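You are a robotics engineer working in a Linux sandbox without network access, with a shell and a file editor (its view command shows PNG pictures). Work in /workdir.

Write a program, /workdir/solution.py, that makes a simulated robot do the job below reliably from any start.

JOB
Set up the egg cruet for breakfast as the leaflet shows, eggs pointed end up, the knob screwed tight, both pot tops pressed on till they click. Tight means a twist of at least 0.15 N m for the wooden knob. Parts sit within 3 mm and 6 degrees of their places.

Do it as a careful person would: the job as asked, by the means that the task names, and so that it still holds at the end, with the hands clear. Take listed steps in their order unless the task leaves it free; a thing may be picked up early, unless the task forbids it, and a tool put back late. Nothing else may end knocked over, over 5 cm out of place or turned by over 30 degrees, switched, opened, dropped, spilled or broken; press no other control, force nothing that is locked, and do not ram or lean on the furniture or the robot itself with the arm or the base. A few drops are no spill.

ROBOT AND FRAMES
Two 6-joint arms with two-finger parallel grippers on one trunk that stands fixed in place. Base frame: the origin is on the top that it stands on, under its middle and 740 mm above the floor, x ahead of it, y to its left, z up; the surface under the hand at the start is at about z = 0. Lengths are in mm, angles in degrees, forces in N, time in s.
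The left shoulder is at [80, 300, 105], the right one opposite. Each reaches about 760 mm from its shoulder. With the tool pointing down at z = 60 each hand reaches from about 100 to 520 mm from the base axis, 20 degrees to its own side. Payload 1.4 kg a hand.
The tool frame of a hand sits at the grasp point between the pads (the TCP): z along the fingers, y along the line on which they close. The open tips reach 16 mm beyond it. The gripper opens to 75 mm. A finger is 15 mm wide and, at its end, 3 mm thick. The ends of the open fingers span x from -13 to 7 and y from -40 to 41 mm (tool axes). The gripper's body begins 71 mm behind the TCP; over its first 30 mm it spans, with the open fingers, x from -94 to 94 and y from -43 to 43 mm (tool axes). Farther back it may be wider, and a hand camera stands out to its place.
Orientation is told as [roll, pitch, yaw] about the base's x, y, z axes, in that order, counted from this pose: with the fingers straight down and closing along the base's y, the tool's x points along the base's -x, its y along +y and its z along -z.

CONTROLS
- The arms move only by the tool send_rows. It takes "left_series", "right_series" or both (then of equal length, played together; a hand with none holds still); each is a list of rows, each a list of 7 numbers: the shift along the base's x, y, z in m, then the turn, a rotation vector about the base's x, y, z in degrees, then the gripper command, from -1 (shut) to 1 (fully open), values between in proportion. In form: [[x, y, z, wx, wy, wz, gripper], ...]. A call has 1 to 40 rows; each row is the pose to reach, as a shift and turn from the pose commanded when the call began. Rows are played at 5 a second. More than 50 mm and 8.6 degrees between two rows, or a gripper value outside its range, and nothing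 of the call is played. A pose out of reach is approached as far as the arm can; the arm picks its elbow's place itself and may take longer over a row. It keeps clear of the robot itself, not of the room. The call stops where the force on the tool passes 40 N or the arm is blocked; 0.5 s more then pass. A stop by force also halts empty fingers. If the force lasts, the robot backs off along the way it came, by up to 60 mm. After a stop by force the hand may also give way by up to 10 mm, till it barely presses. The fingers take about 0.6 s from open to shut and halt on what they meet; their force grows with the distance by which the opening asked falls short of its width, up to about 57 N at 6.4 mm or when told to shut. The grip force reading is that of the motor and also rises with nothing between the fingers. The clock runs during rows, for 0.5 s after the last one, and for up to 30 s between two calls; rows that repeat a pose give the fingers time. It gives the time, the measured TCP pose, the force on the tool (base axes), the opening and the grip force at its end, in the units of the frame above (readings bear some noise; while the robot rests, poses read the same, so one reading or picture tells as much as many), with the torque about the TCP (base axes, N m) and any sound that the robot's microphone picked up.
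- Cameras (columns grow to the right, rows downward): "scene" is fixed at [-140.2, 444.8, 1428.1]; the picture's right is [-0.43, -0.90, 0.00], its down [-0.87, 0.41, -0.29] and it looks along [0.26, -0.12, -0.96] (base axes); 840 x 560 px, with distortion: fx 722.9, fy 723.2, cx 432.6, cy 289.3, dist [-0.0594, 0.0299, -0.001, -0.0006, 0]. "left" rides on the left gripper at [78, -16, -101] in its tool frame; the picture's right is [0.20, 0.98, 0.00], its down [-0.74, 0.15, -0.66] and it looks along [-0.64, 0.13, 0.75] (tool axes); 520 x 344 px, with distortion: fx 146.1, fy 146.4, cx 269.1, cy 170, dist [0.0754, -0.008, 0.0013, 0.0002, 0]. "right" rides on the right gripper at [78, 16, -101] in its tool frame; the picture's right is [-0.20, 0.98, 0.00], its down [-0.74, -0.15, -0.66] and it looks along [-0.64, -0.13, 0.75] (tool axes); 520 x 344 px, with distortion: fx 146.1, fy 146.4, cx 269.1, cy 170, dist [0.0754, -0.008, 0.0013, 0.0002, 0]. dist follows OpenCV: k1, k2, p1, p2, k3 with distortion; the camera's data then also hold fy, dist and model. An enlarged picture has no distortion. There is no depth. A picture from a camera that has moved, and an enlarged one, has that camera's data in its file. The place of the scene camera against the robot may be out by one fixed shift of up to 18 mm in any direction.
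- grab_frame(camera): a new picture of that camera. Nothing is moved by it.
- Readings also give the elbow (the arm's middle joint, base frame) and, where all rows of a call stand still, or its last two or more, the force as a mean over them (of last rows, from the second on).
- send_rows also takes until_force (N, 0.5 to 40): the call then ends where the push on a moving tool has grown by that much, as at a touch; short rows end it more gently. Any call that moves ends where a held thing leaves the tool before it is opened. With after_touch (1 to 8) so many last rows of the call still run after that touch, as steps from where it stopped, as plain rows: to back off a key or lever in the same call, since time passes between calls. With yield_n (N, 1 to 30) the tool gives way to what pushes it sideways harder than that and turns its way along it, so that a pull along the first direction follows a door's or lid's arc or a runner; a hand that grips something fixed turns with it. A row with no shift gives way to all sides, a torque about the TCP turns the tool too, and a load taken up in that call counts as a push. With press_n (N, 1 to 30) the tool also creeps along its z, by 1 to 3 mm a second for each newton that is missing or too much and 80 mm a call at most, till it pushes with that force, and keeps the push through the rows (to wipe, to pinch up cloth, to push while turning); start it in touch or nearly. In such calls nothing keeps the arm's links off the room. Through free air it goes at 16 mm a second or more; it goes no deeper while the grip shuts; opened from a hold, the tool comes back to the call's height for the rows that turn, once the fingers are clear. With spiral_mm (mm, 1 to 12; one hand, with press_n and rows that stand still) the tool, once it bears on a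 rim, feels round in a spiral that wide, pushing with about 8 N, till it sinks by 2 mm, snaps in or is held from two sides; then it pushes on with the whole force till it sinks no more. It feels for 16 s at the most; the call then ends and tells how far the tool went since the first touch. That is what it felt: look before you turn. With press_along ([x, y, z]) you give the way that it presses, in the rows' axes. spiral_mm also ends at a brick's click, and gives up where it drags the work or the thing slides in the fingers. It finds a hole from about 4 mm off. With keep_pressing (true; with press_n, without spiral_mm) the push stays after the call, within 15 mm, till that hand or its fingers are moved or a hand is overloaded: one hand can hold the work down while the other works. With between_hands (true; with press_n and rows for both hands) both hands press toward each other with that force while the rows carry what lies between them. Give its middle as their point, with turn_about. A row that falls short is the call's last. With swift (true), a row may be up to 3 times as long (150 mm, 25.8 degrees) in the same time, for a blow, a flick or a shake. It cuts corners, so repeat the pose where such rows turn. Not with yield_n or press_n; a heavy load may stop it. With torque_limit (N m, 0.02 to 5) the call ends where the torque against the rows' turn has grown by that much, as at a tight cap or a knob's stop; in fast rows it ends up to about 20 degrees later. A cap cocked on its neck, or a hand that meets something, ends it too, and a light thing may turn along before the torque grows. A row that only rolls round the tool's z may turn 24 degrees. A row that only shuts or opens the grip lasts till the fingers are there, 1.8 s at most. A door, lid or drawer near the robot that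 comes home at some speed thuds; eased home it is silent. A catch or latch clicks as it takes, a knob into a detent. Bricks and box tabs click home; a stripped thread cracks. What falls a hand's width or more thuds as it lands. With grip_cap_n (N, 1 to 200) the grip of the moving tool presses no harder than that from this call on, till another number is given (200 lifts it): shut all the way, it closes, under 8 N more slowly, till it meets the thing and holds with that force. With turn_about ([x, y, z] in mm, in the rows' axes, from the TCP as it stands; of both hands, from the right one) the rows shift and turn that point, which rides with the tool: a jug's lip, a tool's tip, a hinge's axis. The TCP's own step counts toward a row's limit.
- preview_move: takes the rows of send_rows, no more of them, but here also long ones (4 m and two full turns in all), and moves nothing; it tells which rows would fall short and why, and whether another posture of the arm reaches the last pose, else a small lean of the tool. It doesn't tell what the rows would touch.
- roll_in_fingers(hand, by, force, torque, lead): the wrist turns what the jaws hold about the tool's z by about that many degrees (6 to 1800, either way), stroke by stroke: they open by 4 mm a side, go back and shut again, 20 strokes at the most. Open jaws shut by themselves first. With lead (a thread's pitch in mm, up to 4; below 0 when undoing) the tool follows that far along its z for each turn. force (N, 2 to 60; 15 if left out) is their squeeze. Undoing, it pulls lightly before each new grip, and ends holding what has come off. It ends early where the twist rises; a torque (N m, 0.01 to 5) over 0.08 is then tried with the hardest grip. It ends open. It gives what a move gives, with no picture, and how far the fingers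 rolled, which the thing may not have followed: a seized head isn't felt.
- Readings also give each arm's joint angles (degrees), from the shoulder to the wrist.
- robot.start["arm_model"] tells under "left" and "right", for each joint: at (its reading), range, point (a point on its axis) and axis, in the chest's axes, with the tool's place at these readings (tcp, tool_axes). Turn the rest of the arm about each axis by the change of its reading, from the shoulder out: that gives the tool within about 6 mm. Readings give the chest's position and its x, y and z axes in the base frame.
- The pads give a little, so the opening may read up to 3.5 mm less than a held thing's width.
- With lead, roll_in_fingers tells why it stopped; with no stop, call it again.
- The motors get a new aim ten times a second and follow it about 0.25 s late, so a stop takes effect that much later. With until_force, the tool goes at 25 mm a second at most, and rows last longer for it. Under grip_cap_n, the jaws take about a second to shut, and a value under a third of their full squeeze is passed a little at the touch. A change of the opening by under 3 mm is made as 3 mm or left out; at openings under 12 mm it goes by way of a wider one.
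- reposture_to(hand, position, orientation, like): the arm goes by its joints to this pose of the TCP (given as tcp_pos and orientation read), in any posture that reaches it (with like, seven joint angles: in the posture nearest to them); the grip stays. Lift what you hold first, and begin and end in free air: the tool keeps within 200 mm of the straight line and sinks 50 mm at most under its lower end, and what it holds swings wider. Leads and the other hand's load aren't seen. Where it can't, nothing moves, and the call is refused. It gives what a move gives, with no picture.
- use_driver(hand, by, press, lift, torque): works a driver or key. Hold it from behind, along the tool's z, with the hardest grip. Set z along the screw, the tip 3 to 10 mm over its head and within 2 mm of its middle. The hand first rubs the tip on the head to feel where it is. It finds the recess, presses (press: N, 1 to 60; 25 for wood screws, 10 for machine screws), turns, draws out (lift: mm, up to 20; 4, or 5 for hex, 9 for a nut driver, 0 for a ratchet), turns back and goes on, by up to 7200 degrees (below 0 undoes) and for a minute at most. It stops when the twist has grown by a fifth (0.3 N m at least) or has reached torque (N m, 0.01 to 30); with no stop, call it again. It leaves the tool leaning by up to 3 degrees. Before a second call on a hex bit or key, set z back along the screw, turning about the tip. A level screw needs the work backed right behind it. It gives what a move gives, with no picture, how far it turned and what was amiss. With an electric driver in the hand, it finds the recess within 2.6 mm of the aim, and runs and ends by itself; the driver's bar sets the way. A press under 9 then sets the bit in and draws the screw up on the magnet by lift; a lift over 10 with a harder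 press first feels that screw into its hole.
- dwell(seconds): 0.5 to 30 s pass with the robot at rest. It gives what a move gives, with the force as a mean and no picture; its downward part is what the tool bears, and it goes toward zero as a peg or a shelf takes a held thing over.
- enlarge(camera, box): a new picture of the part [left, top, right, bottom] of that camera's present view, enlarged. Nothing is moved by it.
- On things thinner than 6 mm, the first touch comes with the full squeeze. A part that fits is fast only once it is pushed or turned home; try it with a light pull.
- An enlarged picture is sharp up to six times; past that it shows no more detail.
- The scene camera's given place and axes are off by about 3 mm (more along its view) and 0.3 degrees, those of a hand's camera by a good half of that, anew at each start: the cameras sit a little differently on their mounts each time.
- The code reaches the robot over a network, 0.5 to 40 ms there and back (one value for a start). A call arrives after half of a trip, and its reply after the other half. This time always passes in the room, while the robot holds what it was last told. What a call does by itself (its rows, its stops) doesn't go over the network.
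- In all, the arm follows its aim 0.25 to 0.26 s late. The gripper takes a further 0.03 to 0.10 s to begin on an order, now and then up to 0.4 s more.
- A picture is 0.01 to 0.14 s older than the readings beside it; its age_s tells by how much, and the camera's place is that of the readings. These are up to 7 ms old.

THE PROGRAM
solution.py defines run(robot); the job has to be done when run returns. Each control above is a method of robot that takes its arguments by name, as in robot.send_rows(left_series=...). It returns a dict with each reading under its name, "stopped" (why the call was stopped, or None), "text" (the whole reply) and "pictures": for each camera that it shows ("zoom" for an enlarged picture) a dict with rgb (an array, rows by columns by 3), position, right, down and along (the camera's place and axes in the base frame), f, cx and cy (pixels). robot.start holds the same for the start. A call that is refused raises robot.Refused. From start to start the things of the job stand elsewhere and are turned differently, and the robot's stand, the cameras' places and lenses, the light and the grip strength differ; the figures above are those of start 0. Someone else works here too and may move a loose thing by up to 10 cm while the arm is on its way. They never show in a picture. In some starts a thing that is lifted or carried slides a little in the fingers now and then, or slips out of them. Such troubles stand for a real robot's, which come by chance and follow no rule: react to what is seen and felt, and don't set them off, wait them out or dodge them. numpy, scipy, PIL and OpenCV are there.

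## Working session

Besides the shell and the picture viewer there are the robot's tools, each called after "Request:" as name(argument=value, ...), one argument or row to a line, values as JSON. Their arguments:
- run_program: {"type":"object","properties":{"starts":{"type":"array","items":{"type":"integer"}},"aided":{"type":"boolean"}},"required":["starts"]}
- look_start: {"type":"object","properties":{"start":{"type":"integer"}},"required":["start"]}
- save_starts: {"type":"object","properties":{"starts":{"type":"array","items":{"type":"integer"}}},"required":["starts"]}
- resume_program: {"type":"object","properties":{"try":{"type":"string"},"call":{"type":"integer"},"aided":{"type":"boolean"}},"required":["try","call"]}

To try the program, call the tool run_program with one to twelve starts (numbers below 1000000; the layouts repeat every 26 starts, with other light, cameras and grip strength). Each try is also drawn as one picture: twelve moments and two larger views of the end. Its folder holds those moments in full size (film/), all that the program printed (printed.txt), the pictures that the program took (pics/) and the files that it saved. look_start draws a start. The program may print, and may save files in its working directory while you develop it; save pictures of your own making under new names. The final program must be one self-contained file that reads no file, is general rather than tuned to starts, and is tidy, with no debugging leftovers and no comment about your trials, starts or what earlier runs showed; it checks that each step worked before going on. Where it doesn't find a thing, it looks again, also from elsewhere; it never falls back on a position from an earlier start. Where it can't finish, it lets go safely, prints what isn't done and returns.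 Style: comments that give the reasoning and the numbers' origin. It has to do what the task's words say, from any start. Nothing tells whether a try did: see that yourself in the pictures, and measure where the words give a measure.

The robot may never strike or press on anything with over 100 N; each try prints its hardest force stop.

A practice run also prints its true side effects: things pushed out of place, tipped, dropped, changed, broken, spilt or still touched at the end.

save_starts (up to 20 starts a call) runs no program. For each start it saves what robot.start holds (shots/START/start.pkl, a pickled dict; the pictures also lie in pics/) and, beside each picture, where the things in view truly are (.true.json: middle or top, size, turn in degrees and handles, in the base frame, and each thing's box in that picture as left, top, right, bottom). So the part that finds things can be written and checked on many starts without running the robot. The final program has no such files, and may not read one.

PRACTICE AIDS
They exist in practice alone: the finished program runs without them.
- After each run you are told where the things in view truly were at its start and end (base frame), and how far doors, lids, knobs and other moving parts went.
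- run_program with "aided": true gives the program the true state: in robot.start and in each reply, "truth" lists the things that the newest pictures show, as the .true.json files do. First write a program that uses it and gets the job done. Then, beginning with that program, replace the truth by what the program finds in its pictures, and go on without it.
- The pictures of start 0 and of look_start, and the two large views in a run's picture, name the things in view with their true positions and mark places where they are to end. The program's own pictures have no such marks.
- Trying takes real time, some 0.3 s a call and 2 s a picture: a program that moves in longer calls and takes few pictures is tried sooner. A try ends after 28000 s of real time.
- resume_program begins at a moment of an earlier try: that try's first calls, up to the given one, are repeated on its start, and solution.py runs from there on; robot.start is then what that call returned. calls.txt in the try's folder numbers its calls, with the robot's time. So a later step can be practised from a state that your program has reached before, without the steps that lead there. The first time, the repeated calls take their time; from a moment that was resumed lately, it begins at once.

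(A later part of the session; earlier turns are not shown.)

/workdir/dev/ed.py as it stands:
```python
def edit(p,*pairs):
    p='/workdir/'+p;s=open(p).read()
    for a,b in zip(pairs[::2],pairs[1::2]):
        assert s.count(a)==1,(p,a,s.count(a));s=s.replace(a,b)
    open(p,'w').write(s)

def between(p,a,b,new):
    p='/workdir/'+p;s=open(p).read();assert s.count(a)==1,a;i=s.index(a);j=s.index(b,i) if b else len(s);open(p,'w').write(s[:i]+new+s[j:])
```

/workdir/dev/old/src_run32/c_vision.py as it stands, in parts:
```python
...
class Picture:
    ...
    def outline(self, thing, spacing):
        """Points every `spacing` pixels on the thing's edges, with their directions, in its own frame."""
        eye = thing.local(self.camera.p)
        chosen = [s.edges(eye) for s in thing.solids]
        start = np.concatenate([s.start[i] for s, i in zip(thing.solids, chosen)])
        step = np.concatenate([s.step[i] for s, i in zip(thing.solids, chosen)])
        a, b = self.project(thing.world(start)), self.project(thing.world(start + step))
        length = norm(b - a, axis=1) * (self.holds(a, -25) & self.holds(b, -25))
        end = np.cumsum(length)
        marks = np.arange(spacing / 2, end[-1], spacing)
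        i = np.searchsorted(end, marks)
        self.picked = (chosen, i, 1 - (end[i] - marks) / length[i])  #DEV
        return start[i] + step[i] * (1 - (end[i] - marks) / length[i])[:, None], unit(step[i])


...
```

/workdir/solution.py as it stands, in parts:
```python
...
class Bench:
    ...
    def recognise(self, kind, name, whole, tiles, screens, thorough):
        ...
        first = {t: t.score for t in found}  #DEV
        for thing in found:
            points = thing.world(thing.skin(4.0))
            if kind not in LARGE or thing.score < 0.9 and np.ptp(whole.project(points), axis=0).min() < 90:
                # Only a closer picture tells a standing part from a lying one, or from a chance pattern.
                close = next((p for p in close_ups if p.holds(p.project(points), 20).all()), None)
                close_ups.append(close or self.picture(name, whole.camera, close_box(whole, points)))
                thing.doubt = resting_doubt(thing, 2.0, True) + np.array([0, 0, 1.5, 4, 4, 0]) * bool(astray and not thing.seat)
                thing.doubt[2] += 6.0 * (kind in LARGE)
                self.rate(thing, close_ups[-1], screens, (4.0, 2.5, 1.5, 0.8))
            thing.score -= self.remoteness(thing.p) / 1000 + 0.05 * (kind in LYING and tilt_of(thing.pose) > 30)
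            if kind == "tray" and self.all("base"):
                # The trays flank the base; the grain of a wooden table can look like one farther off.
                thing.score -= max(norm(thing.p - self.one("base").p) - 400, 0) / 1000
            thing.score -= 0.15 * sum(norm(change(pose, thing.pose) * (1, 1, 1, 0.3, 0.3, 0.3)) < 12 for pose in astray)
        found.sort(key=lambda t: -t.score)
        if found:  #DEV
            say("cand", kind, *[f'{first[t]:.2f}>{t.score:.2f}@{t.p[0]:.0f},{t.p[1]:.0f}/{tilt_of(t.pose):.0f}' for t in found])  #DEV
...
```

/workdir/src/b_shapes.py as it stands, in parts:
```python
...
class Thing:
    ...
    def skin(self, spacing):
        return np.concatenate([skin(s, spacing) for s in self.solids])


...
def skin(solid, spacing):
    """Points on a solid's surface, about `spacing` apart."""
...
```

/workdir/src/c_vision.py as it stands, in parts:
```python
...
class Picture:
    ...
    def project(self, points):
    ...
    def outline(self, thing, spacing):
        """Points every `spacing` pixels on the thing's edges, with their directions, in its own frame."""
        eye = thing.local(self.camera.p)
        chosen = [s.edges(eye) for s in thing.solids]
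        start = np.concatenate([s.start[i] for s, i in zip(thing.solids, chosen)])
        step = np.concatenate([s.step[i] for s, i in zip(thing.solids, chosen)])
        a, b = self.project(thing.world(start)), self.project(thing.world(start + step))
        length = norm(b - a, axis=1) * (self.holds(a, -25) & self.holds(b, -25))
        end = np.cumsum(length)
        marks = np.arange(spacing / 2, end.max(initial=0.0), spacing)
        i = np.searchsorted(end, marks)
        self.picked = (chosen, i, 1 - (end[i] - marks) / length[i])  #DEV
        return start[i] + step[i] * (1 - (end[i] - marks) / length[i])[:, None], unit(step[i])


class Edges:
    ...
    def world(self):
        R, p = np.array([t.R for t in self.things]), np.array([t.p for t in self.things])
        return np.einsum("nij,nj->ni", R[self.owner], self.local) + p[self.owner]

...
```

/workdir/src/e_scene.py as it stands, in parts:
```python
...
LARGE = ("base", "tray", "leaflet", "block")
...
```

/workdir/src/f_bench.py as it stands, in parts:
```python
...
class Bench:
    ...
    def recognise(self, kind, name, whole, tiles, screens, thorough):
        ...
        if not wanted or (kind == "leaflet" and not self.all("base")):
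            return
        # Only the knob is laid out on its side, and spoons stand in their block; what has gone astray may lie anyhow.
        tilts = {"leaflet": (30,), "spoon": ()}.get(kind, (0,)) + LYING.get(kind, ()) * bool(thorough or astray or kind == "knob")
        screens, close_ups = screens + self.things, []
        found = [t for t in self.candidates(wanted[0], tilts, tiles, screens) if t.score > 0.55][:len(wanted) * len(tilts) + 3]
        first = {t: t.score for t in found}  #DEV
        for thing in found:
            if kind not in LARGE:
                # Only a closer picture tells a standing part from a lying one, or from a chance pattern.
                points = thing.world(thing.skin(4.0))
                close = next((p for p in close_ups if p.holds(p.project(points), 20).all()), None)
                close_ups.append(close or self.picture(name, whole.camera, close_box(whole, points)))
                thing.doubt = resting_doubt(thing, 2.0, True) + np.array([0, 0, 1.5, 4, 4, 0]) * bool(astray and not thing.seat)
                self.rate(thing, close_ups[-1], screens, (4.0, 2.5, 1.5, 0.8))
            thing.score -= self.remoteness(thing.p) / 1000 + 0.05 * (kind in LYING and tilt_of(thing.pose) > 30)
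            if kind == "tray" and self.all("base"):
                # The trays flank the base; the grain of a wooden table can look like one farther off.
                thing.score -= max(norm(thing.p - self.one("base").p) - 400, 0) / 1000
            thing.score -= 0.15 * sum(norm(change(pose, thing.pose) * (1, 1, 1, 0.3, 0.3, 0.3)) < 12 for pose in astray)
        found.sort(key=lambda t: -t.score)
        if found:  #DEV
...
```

```bash
cd /workdir && cat src/d_arm.py src/g_plan.py
```

```text
# ---------------------------------------------------------------- the arms

def own_room(q):
    """How far the hand is from where the robot refuses to bring it nearer its own shoulder (fitted to preview_move)."""
    poses = chain(q)
    shoulder, elbow = poses[1][..., :3, 3], poses[2][..., :3, 3]
    lens, tips, palm = np.moveaxis(carry(poses[-1], [(78, 0, -101), (-30, 0, 19), (-34, 0, -57)]), -2, 0)
    along = np.clip(((lens - shoulder) * (elbow - shoulder)).sum(-1, keepdims=True) / UPPER ** 2, 0, 1)
    gaps = (lens - shoulder - along * (elbow - shoulder), lens - shoulder, tips - shoulder, palm - 87 * Z)
    return np.min([norm(gap, axis=-1) - least for gap, least in zip(gaps, (62, 72, 95, 131))], axis=0)


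def rows_along(corners, speed=1.0):
    """Joint angles row by row along straight legs; `speed` 1 is 30 mm or 6.5 degrees a row, eased at both ends."""
    fine = np.concatenate([np.linspace(a, b, 12) for a, b in zip(corners, corners[1:])])
    tools = chain(fine)[-1]
    steps = change(tools[:-1], tools[1:])
    way = np.r_[0, np.cumsum(np.max([norm(steps[:, :3], axis=1) / 30, norm(steps[:, 3:], axis=1) / 6.5,
                                     np.abs(np.diff(fine, axis=0)).max(1) / 9], axis=0) + 1e-9)] / speed
    strides = np.r_[0.3, 0.65, np.ones(max(int(way[-1] - 0.8), 0)), 0.6, 0.25]
    marks = np.cumsum(strides) / strides.sum() * way[-1]
    return np.stack([np.interp(marks, way, angles) for angles in fine.T], 1)


class Arm:
    """One arm, and how its true pose differs from its readings, as learnt from what its camera sees."""

    # How far off these may be at first: the foot's place and turn, the six joint zeros, the hand on the wrist.
    DOUBT = np.array([12, 12, 8, 0.6, 0.6, 0.6, 1.2, 1.2, 1.5, 2.5, 2.5, 3.0, 0.8, 0.8, 0.8, 0.2, 0.2, 0.2])
    # What no model foretells (degrees a joint): play in the gears, most in the first, and give under load.
    PLAY = np.array([0.2, 0.12, 0.15, 0.2, 0.2, 0.2])
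    # Stiffness of the joints in N mm a degree, from how far they yielded while pressing.
    SPRINGS = np.array([1400, 1400, 1400, 350, 350, 350])

    def __init__(self, robot, hand):
        self.robot, self.hand = robot, hand
        self.foot, self.heard = frame((60.0, 300.0 * SIDE[hand], 0.0)), ""
        self.note(robot.start)
        self.mount = inv(self.foot @ chain(self.q)[-1]) @ camera_pose(robot.start["pictures"][hand])
        self.errors, self.covariance, self.sightings = np.zeros(18), np.diag(self.DOUBT ** 2), []
        self.rest = np.eye(4)
        self.jaws, self.held, self.in_hand, self.album = 75.0, None, None, []

    def note(self, reply):
        def value(name):
            return np.array(reply[f"{self.hand}_{name}"], float)

        read = frame(value("tcp_pos"), Rotation.from_euler("xyz", value("orientation"), degrees=True).as_matrix())
        self.q = joints_for(inv(self.foot) @ read @ FINGERS_DOWN)
        self.width, self.force, self.torque = float(value("width")), value("force"), value("wrist_torque")
        self.reply = reply
        self.heard += str(reply.get("heard") or "")
        if reply.get("stopped") or reply.get("heard"):  #DEV
            say("  !!", self.hand, reply.get("stopped"), reply.get("heard"), self.width, self.force)  #DEV

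    @property
    def clicked(self):
        return "snap" in self.heard or "click" in self.heard

    def model(self, q, errors):
        return moved(self.foot, errors[..., :6]) @ chain(q + errors[..., 6:12])[-1] @ moved(np.eye(4), errors[..., 12:])

    def tool_at(self, q):
        return self.rest @ self.model(q, self.errors)

    @property
    def tool(self):
        return self.tool_at(self.q)

    def joints(self, tool):
        """The readings at which the tool is truly at this pose."""
        foot, wrist = self.rest @ moved(self.foot, self.errors[:6]), moved(np.eye(4), self.errors[12:])
        return joints_for(inv(foot) @ tool @ inv(wrist)) - self.errors[6:12]

    def slack(self, q):
        return np.minimum(slack(q), slack(q + self.errors[6:12]))

    def slopes(self, q):
        """The camera's poses at these readings, and how each of the errors moves them."""
        errors = self.errors + np.r_[np.zeros((1, 18)), 0.01 * np.eye(18)]
        cameras = self.model(q[:, None], errors) @ self.mount
        return cameras[:, 0], 100 * change(cameras[:, :1], cameras[:, 1:]).swapaxes(1, 2)

    def noise(self, slopes):
        play = slopes[..., 6:12] * self.PLAY
        return play @ play.swapaxes(-1, -2) + np.diag([0.4] * 3 + [0.08] * 3) ** 2

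    def camera(self):
        slopes = self.slopes(self.q[None])[1][0]
        return Thing("camera", self.tool @ self.mount, np.linalg.cholesky(slopes @ self.covariance @ slopes.T + self.noise(slopes)))

    def learn(self, camera):
        """Fits the errors to all sightings, one for each posture; what is left of the newest holds till the arm travels on."""
        self.sightings = [s for s in self.sightings if np.abs(s[0] - self.q).max() > 8] + [(self.q, camera.pose, camera.covariance)]
        q, seen, covariance = (np.array(column) for column in zip(*self.sightings))
        for step in range(4):
            cameras, slopes = self.slopes(q)
            whiten = inv(np.linalg.cholesky(4 * covariance + self.noise(slopes)))
            J, miss = whiten @ slopes, whiten @ change(cameras, seen)[..., None]
            trust = 1 / np.sqrt(1 + (step > 1) * (miss ** 2).sum(1, keepdims=True) / 15)
            J, miss = (J * trust).reshape(-1, 18), (miss * trust).ravel()
            self.covariance = inv(J.T @ J + np.diag(self.DOUBT ** -2.0))
            self.errors = self.errors + self.covariance @ (J.T @ miss - self.errors / self.DOUBT ** 2)
        self.rest = camera.pose @ inv(self.model(self.q, self.errors) @ self.mount)

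    def body(self, q):
        """Rough hulls of upper arm, forearm and hand at these readings."""
        poses = [self.foot @ pose for pose in chain(q)]
        ball = 52 * unit(grid(*[(-1, 0, 1)] * 3))
        limbs = [Hull(np.r_[ball + a[:3, 3], ball + b[:3, 3]]) for a, b in zip(poses[1:4], poses[2:5])]
        return Thing("arm", solids=limbs + [Hull(carry(poses[-1], hand_points(75)))], margin=10.0)

    def series(self, tools, jaws):
        """The rows that lead from the first of these poses through the others."""
        steps = change(tools[0], tools[1:])
        rows = np.c_[steps[:, :3] / 1000, steps[:, 3:], np.full(len(steps), jaws / 37.5 - 1)]
        return {f"{self.hand}_series": rows.round(6).tolist()}

    def barred(self, tool, jaws):
        """Asks the robot whether its body or other arm would keep the hand from this pose.

        It doesn't tell of less than 4 mm, so it is asked about a hand that is that much lower and wider.
        """
        above, there = self.joints(shift(Z, (40.0, -5.0)) @ tool)
        tools = chain(np.vstack([np.linspace(self.q, above, 6), there]))[-1]
        rows, _, reason = self.robot.preview_move(**self.series(tools, min(jaws + 10, 75)))["text"].partition(" (")
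        return rows.endswith("6") and "would meet" in reason

    def play(self, path, **options):
        """Sends joint angles as rows, counted from the readings, so that the sag under the command is kept.

        Returns False if the call was stopped. 20 rows a call stay under half a turn, as a rotation vector must.
        """
        tools = chain(np.vstack([self.q, path]))[-1]
        for k in range(0, len(tools) - 1, 20):
            self.note(self.robot.send_rows(**self.series(tools[k:k + 21], self.jaws), **options))
            if self.held and "left the tool" in str(self.reply["stopped"]):
                raise Slipped(f"the {self.held.name} has slipped out")
            if self.reply["stopped"]:
                return False
        return True

    def set_jaws(self, opening, **options):
        self.jaws = float(np.clip(opening, 0, 75))
        self.play([self.q] * 2, **options)

    def line(self, target, stride=10.0, **options):
        """A straight move, `stride` mm a row, slowing at its end. A small correction lands best as one row."""
        start = self.tool
        way = change(start, target)
        rows = max(norm(way[:3]) / stride, norm(way[3:]) / 5)
        strides = np.r_[np.ones(int(rows) + 1), [0.5, 0.25] * int(norm(way[:3]) > 4)]
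        return self.play(self.joints(moved(start, np.outer(np.cumsum(strides) / strides.sum(), way))), **options)

    def settle(self, target):
        """Comes down on a nearby pose from 6 mm above it, the first joint always from the same side.

        The joints stick and the gears have play; arriving alike each time, they also err alike.
        """
        start = self.tool
        way = change(start, shift(Z, 6.0) @ target)
        rows = int(max(norm(way[:3]) / 10, norm(way[3:]) / 5)) + 2
        lead = moved(start, np.outer(np.arange(1, rows + 1) / rows, way))
        path = self.joints(np.r_[lead, shift(Z, (6, 5, 3.7, 2.5, 1.3, 0.4, 0)) @ target])
        path[rows - 1:rows + 2, 0] += (0.7, 0.35, 0.1)
        return self.play(path)

    def rise(self, by, stride=10.0, **options):
        return self.line(shift(Z, by) @ self.tool, stride, **options)

    def levers(self):
        """How many mm the tool rises for a radian of each joint."""
        return (chain(self.q + np.degrees(1e-3) * np.eye(6))[-1][:, 2, 3] - chain(self.q)[-1][2, 3]) * 1e3

    def give(self):
        """How many mm the tool yields to a newton from below."""
        return np.radians(self.levers() ** 2 / self.SPRINGS).sum()

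    def pressing(self, newtons):
        """The change of the joints' aims that presses straight down. Merely aiming lower would also push the soft arm's hand outward."""
        return -newtons * self.levers() / self.SPRINGS

    def nudge(self, by, rows):
        return self.play(self.q + np.outer(np.sin(np.pi / 2 * np.arange(1, rows + 1) / rows), by))

    def bear(self, newtons):
        return self.nudge(self.pressing(newtons), int(abs(newtons) / 2.5) + 1)
# ---------------------------------------------------------------- choosing grips and ways

Grip = collections.namedtuple("Grip", "height depth squeeze")
# How high on a part the pads meet it, how far beyond the TCP they do so, and their force in N.
GRIPS = {
    "column": Grip(40.5, 6.0, 25),
    "cup": Grip(43.0, 6.0, 15),
    "egg": Grip(24.3, 10.0, 6),
    "pot": Grip(33.0, 6.0, 20),
    "top": Grip(10.0, 9.5, 30),
    "gallery": Grip(14.5, 10.5, 30),
    "knob": Grip(21.5, 7.0, 15),
    "spoon": Grip(89.7, 5.0, 20),
}
HOVER = 10.0  # how far over a seat's mouth a part is carried
HOP = 8.0  # what setting a part down on the way costs, on the scale of `grip_costs`


def grip_pose(kind, heading, lean):
    return shift(Z, GRIPS[kind].height) @ aim(np.asarray(heading, float), lean) @ frame((1.0, 0, -GRIPS[kind].depth))


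def grips_of(kind, lying):
    """Tool poses in the part's frame. Those in one row are the same to the part, by its symmetry."""
    headings = {"gallery": [[0, 90, 180, 270]], "spoon": [[0], [90], [180], [270]]}.get(kind, [range(0, 360, 15)])
    leans = [*range(-45, 56, 5)] + [-135, -120, -105, -90, -75, -60, 65, 75, 90, 105, 120, 135] * (kind != "spoon")
    grips = [grip_pose(kind, row, lean) for row in headings for lean in leans]
    if lying and kind == "spoon":
        # It lies so flat that the lower corner of the 9 mm fingertips is aimed at its middle; they feel for the rest.
        grips += [grip_pose(kind, [heading], lean) @ shift(Z, -4.5 * abs(np.cos(np.radians(lean))) - 10.5)
                  for heading in (0, 180) for lean in (-105, -90, -75, -60, 60, 75, 90, 105)]
    if lying and kind in ("knob", "pot"):
        # In a tight corner, these can also be taken by their two ends.
        grips += [shift(Z, size_of(kind)[2] / 2) @ aim(np.array(headings[0], float), 90.0) @ turn(Z, roll) @ frame((1.0, 0, -8.0))
                  for roll in (90.0, -90.0)]
    # The slim parts are taken 2.5 mm less deep when they lie, which keeps the fingertips 5 mm over the table.
    return np.array(grips) @ shift(Z, -2.5 * (lying and kind in ("knob", "column")))


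def width_at(kind, grip):
    return {"column": 23.0, "gallery": 21.1}.get(kind) or size_of(kind)[np.abs(grip[:3, 1]).argmax()]


def opening_for(kind, grip, spare):
    return min(round(width_at(kind, grip) + 2 * spare), 75)


def rise_for(kind):
    """How far the hand must rise from its grip for the fingertips to pass over the part."""
    return size_of(kind)[2] - GRIPS[kind].height - GRIPS[kind].depth + 26.0


def posture_costs(arm, q):
    spare, room = arm.slack(q), own_room(q)
    return np.where((spare < 2) | (room < 8), np.inf, np.maximum(8 - spare, 0) / 3 + np.maximum(35 - room, 0) / 6)


def drawn_out(arm, seat, slant, height):
    """The motion that draws a part so high out of its seat, leaning toward the arm by `slant` degrees as it comes free."""
    mouth = seat.pose[:3, 3] + seat.depth * Z
    # The wrist needs about a degree of lean for each 5 mm of height.
    lean = np.maximum(slant + (np.asarray(height) - seat.depth) / 5, 0) * (slant > 0)
    return frame(mouth) @ turn(unit(np.cross(mouth - arm.foot[:3, 3], Z)), lean) @ shift(Z, height) @ frame(-mouth)


def best_slant(arm, kind, seat, tools):
    """The slant at which to leave or enter a seat, and its cost. Only the gallery's short, roomy slots allow any."""
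    slants = np.array([6.5, 4.0, 1.5, 0.0] if seat.host.kind == "gallery" else [0.0])

    def cost(slant, height):
        return posture_costs(arm, arm.joints(drawn_out(arm, seat, slant, height) @ tools)) + slant ** 2 / 12

    # The way is hardest at its top, or where the leaning begins.
    costs = np.array([np.maximum(cost(s, max(rise_for(kind), seat.depth + HOVER)), cost(s, seat.depth - 5 * s)) for s in slants])
    return slants[costs.argmin(0)], costs.min(0)


def grip_costs(arm, kind, grips, seat, relief, spare, shunned):
    """How awkward each grip is for a part in this seat: about 1 for a small drawback, infinite if it can't be done."""
    pose, depth = seat.pose, seat.depth
    tools = pose @ grips
    q = arm.joints(tools)
    cost = np.maximum(posture_costs(arm, q), best_slant(arm, kind, seat, tools)[1])
    if kind == "knob" and depth:
        # It must be turned clockwise a little, three headings, before the thread holds it.
        cost[np.isinf([np.roll(cost, k, axis=1) for k in (1, 2, 3)]).any(0)] = np.inf
    # At 15 degrees of lean the camera sees both the foot of a part and the place under it.
    lean = np.degrees(np.arctan2(-tools[..., 2, 0], -tools[..., 2, 2]))
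    cost += np.abs(lean - 15) ** 1.5 / 150 + (q[..., 5] / 110) ** 2
    # Held by its faces, a spoon shows the camera only its edge.
    cost += 2.0 * (kind == "spoon") * np.abs(grips[..., 0, 1])
    cost += np.where(np.abs(tools[..., 2, 1]) > 0.2, np.inf, 100 * tools[..., 2, 1] ** 2)
    for hand, tool in shunned:
        cost += 5.0 * (hand == arm.hand) * np.exp(-(change(tool, tools) ** 2).sum(-1) / 30 ** 2)
    for row in np.flatnonzero(np.isfinite(cost).any(1)):
        able = np.isfinite(cost[row])
        hand = hand_points(opening_for(kind, grips[row, 0], spare))
        points = carry(tools[row, able], hand)
        for margin, price in ((2, np.inf), (6, 2.5), (12, 1.0)):
            cost[row, able] += np.where(relief.gap(points, margin).min(-1) < -1.0, price, 0)
        cost[row, able] += np.maximum(14 - relief.gap(points[:, hand[:, 2] < -15], 6).min(-1), 0).clip(0, 14) / 4
        # The robot keeps its hands well away from the mast at the origin; the other arm's shoulder can't be swung aside.
        cost[row, able] += np.maximum(110 - norm(points[..., :2], axis=-1).min(-1), 0) / 10
        cost[row, able] += np.maximum(100 - norm(np.linspace(arm.foot[:2, 3], pose[:2, 3], 20), axis=1).min(), 0) / 5
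        cost[row, able] += np.where(norm(points[..., :2] - arm.foot[:2, 3] * (1, -1), axis=-1).min(-1) < 110, np.inf, 0)
        # The camera must see the mouth of the seat from above it, and the part as it is gripped.
        lens = (tools[row, able] @ arm.mount)[:, :3, 3]
        for eye, mark in ((lens + (depth + 5) * Z, pose[:3, 3] + (depth + 6) * Z), (lens, tools[row, able, :3, 3])):
            sight = mark + np.linspace(0.13, 1, 30)[:, None, None] * (eye - mark)
            cost[row, able] += 1.5 * (relief.gap(sight, 2).min(0) < 0) + 1.0 * (relief.gap(sight, 6).min(0) < 0)
    return cost


Move = collections.namedtuple("Move", "cost thing goal arm grip seat grip_there")


def plan(bench, thing, goal):
    """The first move of the best chain of moves that brings the thing to its goal."""
    relief = Relief([t for t in bench.things if t is not thing] + [bench.stand])
    grips = grips_of(thing.kind, tilt_of(thing.pose) > 30)

    def costs(seat, spare):
        return np.array([grip_costs(arm, thing.kind, grips, seat, relief, spare, bench.shunned) for arm in bench.arms])

    here = np.full((2,) + grips.shape[:2], np.inf)
    for a, arm in enumerate(bench.arms):
        if arm.held is thing:
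            # The grip as it truly is takes the place of the one most like it.
            row, column = np.unravel_index(np.argmin(norm(rotvec(grips @ arm.in_hand), axis=-1)), grips.shape[:2])
            grips[row], here[a, row] = grips[row] @ inv(arm.in_hand @ grips[row, column]), 0.0
    if np.isinf(here).all():
        here = costs(bench.perch(thing), 8.0)
    seats, there = [goal], costs(goal, 6.0)[None]
    if (here.min(-1) + there.min(-1)).min() > HOP + 1:
        seats += bench.relays(thing, relief)
        there = np.array([there[0]] + [costs(s, 8.0) for s in seats[1:]])
    best = there.min(-1)
    links = (best[:, None] + best).min((2, 3)) + HOP
    # A part that was left waiting in the goal, or sits badly in it, bars it for the others.
    to_go = np.where((np.arange(len(seats)) == 0) & bench.vacant(goal, thing), 0.0, np.inf)
    for _ in range(3):
        to_go = np.minimum(to_go, (links + to_go).min(1))
    total = here.min(-1) + best + to_go[:, None, None]
    s, a, row = np.unravel_index(np.argmin(total), total.shape)
    return Move(total.min(), thing, goal, bench.arms[a], grips[row, here[a, row].argmin()], seats[s], grips[row, there[s, a, row].argmin()])


def posture(swing, reach=250.0, height=220.0, heading=0.0, lean=25.0):
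    return joints_for(turn(Z, swing) @ frame((reach, 0, height)) @ aim(heading, lean))


def way_to(bench, arm, goal):
    """Corners of the shortest clear way to the joint angles `goal`, through poses above and around both ends."""
    relief = Relief([t for t in bench.things if t is not arm.held] + [bench.stand])
    other = bench.other(arm).body(bench.other(arm).q)
    points = np.r_[hand_points(round(arm.width)), carry(arm.in_hand, arm.held.skin(4.0)) if arm.held else hand_points(round(arm.jaws))[:80]]

    def around(q):
        tool, (ahead, across, _) = arm.tool_at(q), rot(q[0] * Z).T
        shifts = grid((0, -70), (0, -60, 60), (0, 25, 60, 105, 160))[1:] @ [ahead, across, Z]
        # A hand that leans farther reaches higher.
        tries = arm.joints(frame(tool[:3, 3] + shifts[:, None], rot(np.outer((0, -12, -25, -45), across)) @ tool[:3, :3]))
        return [row[able][0] for row, able in zip(tries, arm.slack(tries) > 1) if able.any()] + [posture(q[0], height=270.0, lean=30.0)]

    nodes = np.array([arm.q, goal] + around(arm.q) + around(goal))
    # The ends may be tight; what counts is that the way from them, and straight over them, is no tighter.
    ends = carry(arm.tool_at(nodes[:2]), points)
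    leeway = {margin: np.minimum(relief.gap(ends, margin + 2) - 1, least) for margin, least in ((0, 4.0), (6, 2.0))}

    def toll(a, b):
        q, at = rows_along(nodes[[a, b]], 0.25), [k for k in (a, b) if k < 2]
        swept = carry(arm.tool_at(q), points)
        over = np.abs(swept - ends[:, None])[..., :2].max(-1) < 4
        over[at] = True
        if (any((relief.gap(swept, margin) < np.where(over, least[:, None], 4.0).min(0)).any() for margin, least in leeway.items())
                or own_room(q).min() < (own_room(nodes[:2]) - 2)[at].min(initial=25.0) or other.distance(swept[::3, ::5]).min() < 25):
            return np.inf
        return 1.0 * (relief.gap(swept, 12).min(1) < 6).sum() + 0.35 * (relief.gap(swept, 24).min(1) < 18).sum()

    lengths, weighed = np.abs(nodes[:, None] - nodes).max(-1) / 60 + 0.3, set()
    while True:
        total, before = dijkstra(lengths, indices=0, return_predecessors=True)
        if np.isinf(total[1]):
            raise Trouble(f"no clear way for the {arm.hand} hand")
        route = [1]
        while route[0]:
            route.insert(0, before[route[0]])
        legs = set(zip(route, route[1:])) - weighed
        if not legs:
            return nodes[route]
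        for leg in legs:
            lengths[leg] += toll(*leg)
        weighed |= legs
```

```bash
cd /workdir && cat > /tmp/e1.py <<'EOF'
exec(open('dev/ed.py').read())
edit('src/c_vision.py',
 "marks = np.arange(spacing / 2, end[-1], spacing)", "marks = np.arange(spacing / 2, end.max(initial=0.0), spacing)")
edit('src/f_bench.py',
 """            points = thing.world(thing.skin(4.0))
            if kind not in LARGE or thing.score < 0.9 and np.ptp(whole.project(points), axis=0).min() < 90:
                # Only a closer picture tells a standing part from a lying one, or from a chance pattern.
""",
 """            if kind not in LARGE:
                # Only a closer picture tells a standing part from a lying one, or from a chance pattern.
                points = thing.world(thing.skin(4.0))
""",
 """                thing.doubt[2] += 6.0 * (kind in LARGE)
""", "")
EOF
python /tmp/e1.py && diff <(sed -n 1,500p dev/old/src_run32/f_bench.py) src/f_bench.py; cat src/a_kin.py; cat dev/build.py
```

```text
27a28,32
> def least_score(thing):
>     """The share of its edges that a thing shows if it is where it should be. The block's long ones still fit when it has slid."""
>     return 0.45 if thing.kind == "block" else 0.29
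> 
> 
61a67,72
> def levelled(kind, pose):
>     """Little shows how a lying part has rolled, so its y axis is kept level, for the jaws to close along."""
>     roll = wrap(np.degrees(np.arctan2(-pose[2, 1], -pose[2, 0])), 180.0 if kind == "spoon" else 360.0)
>     return pose @ turn(Z, roll) if kind in SPINLESS and 30 < tilt_of(pose) < 150 else pose
> 
> 
86c97
<         self.vacated, self.shunned, self.ring_shades = [], [], []
---
>         self.vacated, self.put_off, self.shunned, self.ring_shades = [], [], [], []
95c106
<         return [t for t in self.parts if not t.known and t.kind not in SCENERY]
---
>         return [t for t in self.parts if not t.known and t.kind not in SCENERY and t not in self.put_off]
155a167
>         self.put_off = [t for t in self.put_off if t is not thing]
260c272
<         upright, pose = tilt_of(found.pose) < 5, found.pose
---
>         upright, pose = tilt_of(found.pose) < 5, levelled(part.kind, found.pose)
268c280
<                 thing.pose = shift(Z, TRAY_FLOOR) @ thing.pose
---
>                 thing.pose, thing.root.doubt = shift(Z, TRAY_FLOOR) @ thing.pose, resting_doubt(thing.root, 2.5)
354a367,369
>             if thing.kind == "base" and thing.count > 100:
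>                 # But the base becomes the fixed point, or camera and things would creep off together, look by look.
>                 thing.doubt[:2] *= 0.7
357c372,374
<             gauge(arm, pictures[-1])
---
>             held.count = 0
>             if wide.shows(held.world(held.skin(4.0)), things).mean() > 0.8:
>                 gauge(arm, pictures[-1])
361c378
<             if thing.root.known and thing.count > 12 and thing.score < 0.28 and norm(thing.p - camera.p) < 380:
---
>             if thing.root.known and thing.count > 12 and thing.score < least_score(thing) and norm(thing.p - camera.p) < 380:
363,365c380
<             if thing.kind in ROUND and 30 < tilt_of(thing.pose) < 150:
<                 # Nothing shows how a lying part has rolled, so its y axis is kept level, for the jaws to close along.
<                 thing.pose = thing.pose @ turn(Z, np.degrees(np.arctan2(-thing.R[2, 1], -thing.R[2, 0])))
---
>             thing.pose = levelled(thing.kind, thing.pose)
374c389
<         placed = thing.seat and thing.root.kind == "base"
---
>         placed = thing.seat and thing.root.kind in LARGE
379c394
<         if double.count > 30 and double.score < (0.18 if placed else 0.3):
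---
>         if double.count > 30 and double.score < (0.18 if placed else least_score(thing)):
383c398
<             for rider in [thing] if thing.kind == "spoon" else [t for t in self.things if t.root is thing.root]:
---
>             for rider in [t for t in self.things if t.root is thing.root]:
import collections
import copy
import functools
import itertools

import cv2
import numpy as np
from numpy.linalg import inv, norm
from scipy import linalg, ndimage
from scipy.sparse.csgraph import dijkstra
from scipy.spatial import ConvexHull, cKDTree
from scipy.spatial.transform import Rotation

# ---------------------------------------------------------------- poses and kinematics

X, Y, Z = np.eye(3)
SIDE = {"left": 1.0, "right": -1.0}


class Trouble(Exception):
    """A step did not go as planned."""


class Lost(Trouble):
    """The pictures do not show what was expected."""


class Slipped(Trouble):
    """A part is no longer in the fingers."""


class Hopeless(Lost):
    """Even a full search found no part, or no way to take it."""


def rot(vector):
    """Rotation matrices of rotation vectors in degrees."""
    vector = np.radians(np.asarray(vector, float))
    return Rotation.from_rotvec(vector.reshape(-1, 3)).as_matrix().reshape(vector.shape + (3,))


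def rotvec(matrix):
    vector = Rotation.from_matrix(matrix[..., :3, :3].reshape(-1, 3, 3)).as_rotvec()
    return np.degrees(vector).reshape(matrix.shape[:-2] + (3,))


def unit(v):
    v = np.asarray(v, float)
    return v / np.maximum(norm(v, axis=-1, keepdims=True), 1e-12)


def wrap(angle, period=360.0):
    return (angle + period / 2) % period - period / 2


def grid(*axes):
    return np.stack(np.meshgrid(*axes, indexing="ij"), -1).reshape(-1, len(axes)).astype(float)


def frame(p=(0, 0, 0), R=np.eye(3)):
    """4 x 4 poses; like most helpers here it takes one or a whole stack."""
    p = np.asarray(p, float)
    pose = np.zeros(np.broadcast_shapes(p.shape[:-1], R.shape[:-2]) + (4, 4))
    pose[..., :3, :3], pose[..., :3, 3], pose[..., 3, 3] = R, p, 1.0
    return pose


def turn(axis, angle):
    return frame(R=rot(np.multiply.outer(angle, axis)))


def shift(axis, length):
    return frame(np.multiply.outer(length, axis))


def carry(pose, points):
    return np.asarray(points, float) @ pose[..., :3, :3].swapaxes(-1, -2) + pose[..., None, :3, 3]


def change(start, end):
    """Shift and rotation vector from one pose to another, in base axes."""
    return np.concatenate([end[..., :3, 3] - start[..., :3, 3], rotvec(end @ inv(start))], -1)


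def moved(pose, by):
    return frame(pose[..., :3, 3] + by[..., :3], rot(by[..., 3:]) @ pose[..., :3, :3])


def yaw_of(pose):
    return np.degrees(np.arctan2(-pose[..., 0, 1], pose[..., 1, 1]))


def tilt_of(pose):
    return np.degrees(np.arccos(np.clip(pose[..., 2, 2], -1, 1)))


FINGERS_DOWN = turn(Y, 180.0)


def aim(heading, lean):
    """Jaws closing level; the fingers point down and by `lean` toward the heading."""
    return turn(Z, heading) @ turn(Y, -np.asarray(lean)) @ FINGERS_DOWN


# From robot.start["arm_model"]: the way from joint to joint with upper arm upright, forearm level and
# fingers down; each joint's axis, its angle in that posture, and its range.
LINKS = np.array([(0, 0, 105), (20, 0, 0), (0, 0, 264), (245, 0, 60), (0, 0, -74), (0, 0, 0), (-44, 0, -166.25)])
AXES = np.array([Z, Y, Y, Y, X, Z])
SQUARE = np.array([0, 0, 90, 90, 0, 0])
LOW, HIGH = np.array([-148, -88, 2, -88, -88, -118]), np.array([148, 118, 175, 88, 88, 118])
UPPER, FORE, DROP = norm(LINKS[2:5], axis=1)
FORE_BEND = np.degrees(np.arctan2(LINKS[3, 2], LINKS[3, 0]))


def chain(q):
    """Poses of the six joints and then of the tool, from the arm's foot."""
    poses = [np.eye(4)]
    for k in range(6):
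        poses.append(poses[-1] @ frame(LINKS[k]) @ turn(AXES[k], q[..., k] - SQUARE[k]))
    return poses[1:] + [poses[-1] @ frame(LINKS[6]) @ FINGERS_DOWN]


def joints_for(tool):
    """The inverse of `chain`, elbow up; a pose out of reach gives a stretched elbow."""
    wrist = tool @ inv(frame(LINKS[6]) @ FINGERS_DOWN)
    x, y, z = np.moveaxis(wrist[..., :3, 3] - LINKS[0], -1, 0)
    swing = np.arctan2(y, x)
    M = turn(Z, -np.degrees(swing)) @ wrist
    pitch, roll = np.arctan2(M[..., 0, 2], M[..., 2, 2]), np.arctan2(M[..., 1, 0], M[..., 1, 1])
    tilt = np.arcsin(np.clip(-M[..., 1, 2], -1, 1))
    r, z = np.hypot(x, y) - LINKS[1, 0] + DROP * np.sin(pitch), z + DROP * np.cos(pitch)
    bend = np.arccos(np.clip((r * r + z * z - UPPER ** 2 - FORE ** 2) / (2 * UPPER * FORE), -1, 1))
    shoulder = np.arctan2(r, z) - np.arctan2(FORE * np.sin(bend), UPPER + FORE * np.cos(bend))
    elbow = bend + np.radians(FORE_BEND)
    return np.degrees(np.stack([swing, shoulder, elbow, np.pi + pitch - shoulder - elbow, tilt, roll], -1))


def slack(q):
    """Degrees left to the nearest joint stop, or to the stretched elbow, near which the arm no longer follows its rows.

    The command lies a centimetre over the sagging arm, so it is the more stretched the steeper the arm points upward.
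    """
    bend = q[..., 2] - FORE_BEND
    steepness = np.maximum(90 - q[..., 1] - bend / 2, 10)
    return np.minimum(np.minimum(q - LOW, HIGH - q).min(-1), (bend - 6 - 0.4 * steepness) / 3)


# build.py final | build.py main.py [RUN CALL]
import sys,glob,re,pickle,base64,zlib
sys.path.insert(0,'/workdir/dev')
src=''.join(open(f).read().rstrip('\n')+'\n\n\n' for f in sorted(glob.glob('/workdir/src/*.py')))
if sys.argv[1]=='final':
    src=''.join(l for l in src.splitlines(True) if '#DEV' not in l).rstrip('\n')+'\n'
else:
    src+=open('/workdir/dev/rec.py').read()+'\nSTATE=None\n'
    if len(sys.argv)>2:
        from load import rundir
        f=open(rundir(sys.argv[2])+'/states.pkl','rb');S=[]
        while True:
            try: S.append(pickle.load(f))
            except Exception: break
        s=[x for x in S if x[1] in('bring','look') and x[0]<=int(sys.argv[3])][-1];print('state at',s[0],s[1])
        src+='STATE=_pk.loads(_zl.decompress(_b64.b64decode(%r)))\n'%base64.b64encode(zlib.compress(pickle.dumps(s[3])))
    src+=''.join(open('/workdir/dev/'+f).read()+'\n' for f in sys.argv[1].split(','))
open('/workdir/solution.py','w').write(src);compile(src,'s','exec');print(len(src.splitlines()),'lines')
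```

```bash
cd /workdir && cat src/b_shapes.py
```

```text
# ---------------------------------------------------------------- shapes

class Solid:
    """An (r, z) outline swept round the z axis, round a rectangle (`core`), or with mitred corners.

    The outline runs anticlockwise: out along the bottom, up the side, in along the top.
    """

    def __init__(self, outline, core=(0.0, 0.0), mitred=False, at=(0, 0, 0), axes=np.eye(3), crease=40.0):
        self.outline = np.array(outline, float)
        self.core, self.mitred, self.crease = np.array(core, float), mitred, crease
        self.at, self.inverse = np.array(at, float), inv(axes)
        corners = np.array([[1, 1], [-1, 1], [-1, -1], [1, -1]], float)
        if mitred:
            centres, spokes = corners * self.core, corners
        else:
            quarter = np.linspace(0, np.pi / 2, 18, endpoint=bool(self.core.any()))
            angles = np.concatenate([quarter + k * np.pi / 2 for k in range(4)])
            centres, spokes = np.repeat(corners * self.core, 18, axis=0), np.c_[np.cos(angles), np.sin(angles)]
        r, z = self.outline.T
        xy = centres + r[:, None, None] * spokes
        mesh = np.dstack([xy, np.repeat(z[:, None], len(spokes), 1)]) @ np.transpose(axes) + self.at
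        dr, dz = (np.roll(self.outline, -1, 0) - self.outline).T
        out = unit(spokes + np.roll(spokes, -1, 0))
        normal = unit(np.dstack([dz[:, None, None] * out, np.repeat(-dr[:, None], len(out), 1)]) @ self.inverse)
        ring = np.repeat((r > 0)[:, None], len(out), 1)
        meridian = ring | np.roll(ring, -1, 0)
        a = np.r_[mesh[ring], mesh[meridian]]
        b = np.r_[np.roll(mesh, -1, 1)[ring], np.roll(mesh, -1, 0)[meridian]]
        n1 = np.r_[normal[ring], normal[meridian]]
        n2 = np.r_[np.roll(normal, 1, 0)[ring], np.roll(normal, 1, 1)[meridian]]
        bend = np.degrees(np.arccos(np.clip((n1 * n2).sum(1), -1, 1)))
        pieces = np.ceil(norm(b - a, axis=1) / 9.7).astype(int) * (bend > 0.01)
        i = np.repeat(np.arange(len(a)), pieces)
        self.step = (b - a)[i] / pieces[i, None]
        self.start = a[i] + self.step * (np.arange(len(i)) - np.repeat(np.cumsum(pieces) - pieces, pieces))[:, None]
        self.n1, self.n2, self.sharp = n1[i], n2[i], bend[i] > crease
        self.low, self.high = mesh.min((0, 1)), mesh.max((0, 1))
        self.table = None

    def carried(self, pose):
        return Solid(self.outline, self.core, self.mitred, carry(pose, [self.at])[0], pose[:3, :3] @ inv(self.inverse), self.crease)

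    def edges(self, eye):
        """Indices of the edge pieces that are outline or a visible crease from `eye`."""
        sight = eye - self.start
        front1, front2 = (sight * self.n1).sum(1) > 0, (sight * self.n2).sum(1) > 0
        return np.flatnonzero((front1 != front2) | (self.sharp & front1))

    def distance(self, points):
        """Signed distance, read from a table over (r, z) with 0.2 mm cells."""
        if self.table is None:
            self.z0 = self.outline[:, 1].min() - 4.0
            size = ((self.outline.max(0) + 4.0 - [0, self.z0]) * 5).astype(int)
            mask = np.zeros(size[::-1], np.uint8)
            cv2.fillPoly(mask, [np.round((self.outline - [0, self.z0]) * 5).astype(np.int32)], 1)
            self.table = (ndimage.distance_transform_edt(1 - mask) - np.maximum(ndimage.distance_transform_edt(mask) - 1, 0)) / 5
        p = (points - self.at) @ self.inverse.T
        x, y = np.maximum(np.abs(p[..., 0]) - self.core[0], 0), np.maximum(np.abs(p[..., 1]) - self.core[1], 0)
        r, z = (np.maximum(x, y) if self.mitred else np.hypot(x, y)) * 5, (p[..., 2] - self.z0) * 5
        ri, zi = np.minimum(r, self.table.shape[1] - 1), np.clip(z, 0, self.table.shape[0] - 1)
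        return self.table[(zi + 0.5).astype(int), (ri + 0.5).astype(int)] + np.hypot(r - ri, z - zi) / 5


class Hull:
    """A convex solid that only hides things or gets in their way."""

    def __init__(self, points):
        self.points = np.array(points, float)
        self.planes = np.unique(ConvexHull(self.points).equations.round(6), axis=0)
        self.low, self.high = self.points.min(0), self.points.max(0)

    def distance(self, points):
        return (points @ self.planes[:, :3].T + self.planes[:, 3]).max(-1)


def box(half_x, half_y, z0, z1, **more):
    r = min(half_x, half_y)
    return Solid([(0, z0), (r, z0), (r, z1), (0, z1)], (half_x - r, half_y - r), True, **more)


def blocked(solid, points, eye, margin):
    """Which sight lines from `points` to `eye` pass through the solid, grown by `margin`."""
    ray = eye - points
    ray[ray == 0] = 1e-9
    grow = max(margin, 0.0)
    t1, t2 = (solid.low - grow - points) / ray, (solid.high + grow - points) / ray
    enter, leave = np.maximum(np.minimum(t1, t2).max(1), 0), np.minimum(np.maximum(t1, t2).min(1), 1)
    hit = leave > enter
    if hit.any():
        t = enter[hit, None] + (leave - enter)[hit, None] * np.linspace(0.02, 0.98, 28)
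        hit[hit] = solid.distance(points[hit, None] + t[..., None] * ray[hit, None]).min(1) < margin
    return hit


class Thing:
    """Solids with a pose. `doubt` is how far that may be off: x, y, z in mm, then the turns in degrees."""

    def __init__(self, kind, pose=np.eye(4), doubt=(0.0,) * 6, solids=None, margin=-0.3, name=None):
        self.kind, self.name, self.pose = kind, name or kind, pose
        self.doubt, self.margin = np.array(doubt, float), margin
        self.solids = solids or SHAPES.get(kind)
        self.parent = self.seat = None
        self.score, self.count, self.colour, self.known = 0.0, 0, np.zeros(3), True

    @property
    def p(self):
        return self.pose[:3, 3]

    @property
    def R(self):
        return self.pose[:3, :3]

    @property
    def root(self):
        """The lowest thing of the stack that this one sits in."""
        return self.seat.host.root if self.seat else self

    def local(self, points):
        return (points - self.p) @ self.R

    def world(self, points):
        return np.asarray(points, float) @ self.R.T + self.p

    def hides(self, points, eye):
        points, eye = self.local(points), self.local(eye)
        return np.any([blocked(s, points, eye, self.margin) for s in self.solids], axis=0)

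    def distance(self, points):
        points = self.local(points)
        return np.min([s.distance(points) for s in self.solids], axis=0)

    def skin(self, spacing):
        return np.concatenate([skin(s, spacing) for s in self.solids])


class Seat:
    """A place for a part, fixed to a host; the last `depth` mm of the way into it are guided."""

    def __init__(self, host, local, depth=0.0):
        self.host, self.local, self.depth = host, local, depth

    def __eq__(self, other):
        return other is not None and self.host is other.host and np.allclose(self.local, other.local)

    @property
    def pose(self):
        return self.host.pose @ self.local


@functools.lru_cache(maxsize=200)
def skin(solid, spacing):
    """Points on a solid's surface, about `spacing` apart."""
    fine = min(spacing, max(1.5, (solid.high - solid.low).min() / 12))
    points = grid(*[np.linspace(a, b, int((b - a) / fine) + 2) for a, b in zip(solid.low, solid.high)])
    depth = -np.concatenate([solid.distance(some) for some in np.array_split(points, 8)])
    points = points[(depth > -0.5) & (depth < fine)]
    return points[np.unique(np.round(points / spacing), axis=0, return_index=True)[1]] if spacing > fine else points


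def egg_outline():
    s = np.sin(np.radians(np.linspace(-90, 90, 37)))
    return np.c_[20.68 * np.sqrt(1 - s * s) * (1 - 0.11 * s), 27.5 * (1 + s)]


# All sizes were measured in enlarged pictures of the parts. Each part's frame is under its middle, z up.
PLATE, RING_X, PEG_XY, ROD_TOP, SLOT_X, COLLAR, TRAY_FLOOR = 14.0, 98.0, 48.0, 125.0, 36.0, 72.0, 4.0
KNOB_HOME = 113.0  # over the table: plate 14, column 82, gallery 17
SHAPES = {
    "base": [Solid([(0, 8), (45.5, 8), (45.5, 14.3), (44, 15.3), (42.5, 14.3), (42.5, PLATE), (0, PLATE)], (79, 34), crease=80),
             box(3.75, 3.75, PLATE, 111.4),
             Solid([(0, 111.4), (2.85, 111.4), (2.85, ROD_TOP - 1), (1.85, ROD_TOP), (0, ROD_TOP)], crease=80)]
    + [Solid([(16.5, PLATE), (19.7, PLATE), (19.7, 23.2), (16.5, 23.2)], at=(x, 0, 0)) for x in (RING_X, -RING_X)]
    + [Solid([(0, PLATE), (3.5, PLATE), (3.5, 25.8), (2.3, 27), (0, 27)], at=p) for p in PEG_XY * grid((1, -1), (1, -1), 0)],
    "tray": [Solid([(0, 0), (10.6, 0), (12.4, 9.2), (10.9, 10.4), (9.4, 9.2), (8.4, 5.5), (6.4, TRAY_FLOOR), (0, TRAY_FLOOR)],
                   (137.7, 117.7), crease=89)],
    "column": [Solid([(5.8, 0), (15, 0), (15, 3), (8.8, 8.3), (8.8, 37.7), (12.1, 40.5), (8.8, 48), (8.8, 75.9), (11, 82), (5.8, 82)],
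                     crease=20)],
    "cup": [Solid([(0, 0), (16.8, 0), (16.8, 3.1), (7.65, 9), (7.65, 19.5), (16.1, 26.7), (22.2, 33), (23.9, 41), (24.25, 45),
                   (21.3, 45), (19, 34), (11, 27), (0, 27)], crease=70)],
    "egg": [Solid(egg_outline())],
    "nest": [Solid([(13.7, 0), (16.2, 0), (22.5, 11.7), (19.4, 11.7)])],
    "pot": [Solid([(0, 0), (15, 0), (16, 1), (16, 45), (15, 46), (12, 46), (12, 52.8), (10.8, 54), (0, 54)], crease=60)],
    "top": [Solid([(0, 0), (16, 0), (16, 12.7), (14.5, 15.85), (9, 19.4), (0, 20)], crease=70)],
    "knob": [Solid([(0, 0), (8.9, 0), (8.9, 13.7), (12.85, 16.1), (12.85, 26.8), (12.5, 27.8), (3.4, 35.2), (0, 35.2)], crease=85)],
    "gallery": [box(42.5, 9, 0, 6), box(9, 42.5, 0, 6), Solid([(4.1, 0), (10.55, 0), (10.55, 17), (4.1, 17)], mitred=True)]
    + [Solid([(2.67, 5.95), (2.68, 5.95), (2.67, 6)], (0, 2.33), True, SLOT_X * R[:, 0], R, 179)
       for R in rot(np.outer(range(0, 360, 90), Z))],
    "block": [box(10.9, 94.8, 0, 75.8)],
    "spoon": [Solid([(0, 0), (10.6, 0), (10.6, 1.2), (8, 3.8), (4, 5.5), (0, 6)], at=(-2.75, 0, 89.7),
                    axes=np.array([[0, 0, 1], [1, 0, 0], [0, 1.49, 0]]), crease=70),
              box(1.6, 7.4, COLLAR, COLLAR + 3.5),
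              Solid([(0, 0), (1.7, 0), (3.2, 4.5), (3.2, COLLAR), (0, COLLAR)], mitred=True, axes=np.diag([0.41, 1, 1]))]
    # The handle's tip is small but must find the slot, so it is listed thrice more to weigh in the fit.
    + [Solid([(0, 0), (1.7, 0), (3.2, 4.5), (0, 12)], mitred=True, axes=np.diag([0.41, 1, 1]), crease=179)] * 3,
    "leaflet": [box(1.5, 210.4, 0, 302.5)],
    "stand": [Solid([(0, 0), (55, 0), (55, 45), (42, 45), (42, 90), (0, 90)]), box(55, 70, 470, 690, at=(-110, 0, 0)),
              Solid([(0, 0), (22, 0), (22, 430), (0, 430)], at=(0, 0, 70), axes=rot(-19 * Y))]
    + [box(35, 100, 0, 3, at=(60, y, 0)) for y in (300, -300)]
    + [Solid([(0, 0), (38, 0), (38, 70), (50, 70), (50, 145), (0, 145)], at=(60, y, 0)) for y in (300, -300)],
}

# A finger's sections along the tool's z: z, then x from and to, then y from and to, counted out from the pad.
FINGER = np.array([(16, -5, 4, 0, 3), (-8, -19, 8, 0, 6.5), (-24, -36, 9.5, 0.8, 11), (-40, -55, 11, 1.5, 18), (-62, -95, 12, 3, 27)])
PALM = [Hull(grid((-95, 14), (-44, 44), (-62, -100))), Hull(grid((-78, -10), (-34, 34), (-100, -200)))]
LENS = Hull(grid((68, 98), (-32, 32), (-90, -125)))


def fingertips(width):
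    """The last 40 mm of both fingers as they look in a picture, in the tool's frame."""
    return [Thing("finger", frame((1.21, side * (width / 2 + 1.33), 14.46)),
                  solids=[Solid([(0, -39.5), (4.47, -39.5), (1.39, 0), (0, 0)], (-0.612, 0), True,
                                axes=np.array([[6.88, 0, 0.542], [0, 1, -0.1085 * side], [0, 0, 1]]), crease=179)])
            for side in (1, -1)]


def hand_solids(width):
    return PALM + [Hull([(x, side * (width / 2 + y), row[0]) for row in pair for x in row[1:3] for y in row[3:]])
                   for side in (1, -1) for pair in zip(FINGER, FINGER[1:])]


@functools.lru_cache(maxsize=None)
def hand_points(width):
    """Points on the hand, close together near the tips, for finding what it would touch."""
    points = []
    for z in (16, 11, 5, -2, -10, -18, -27, -36, -45, -54, -62):
        x0, x1, y0, y1 = (np.interp(-z, -FINGER[:, 0], column) for column in FINGER.T[1:])
        sides = np.outer((1, -1), (width / 2 + y0, width / 2 + y1)).ravel()
        points.append(grid(np.linspace(x0, x1, int((x1 - x0) / 12) + 2), sides, z))
    return np.concatenate(points + [skin(PALM[0], 20.0), skin(PALM[1], 30.0), skin(LENS, 18.0), LENS.points, PALM[0].points])


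class Relief:
    """The height of everything on the table. The hand always comes from above, so that is all it must know."""

    CELL, CORNER, SIZE = 2.0, np.array([-500.0, -1000.0]), (700, 1000)

    def __init__(self, things):
        self.maps = {0: np.zeros(self.SIZE, np.float32)}
        for thing in things:
            points = thing.world(thing.skin(1.5))
            np.maximum.at(self.maps[0], self.cells(points), points[:, 2].astype(np.float32))

    def cells(self, points):
        cell = np.clip(((points[..., :2] - self.CORNER) / self.CELL + 0.5).astype(int), 0, np.array(self.SIZE) - 1)
        return cell[..., 0], cell[..., 1]

    def gap(self, points, margin):
        """How high each point is over the highest thing within `margin` of it."""
        if margin not in self.maps:
            disc = cv2.getStructuringElement(cv2.MORPH_ELLIPSE, (2 * int(margin / self.CELL) + 1,) * 2)
            self.maps[margin] = cv2.dilate(self.maps[0], disc)
        return points[..., 2] - self.maps[margin][self.cells(points)]
```

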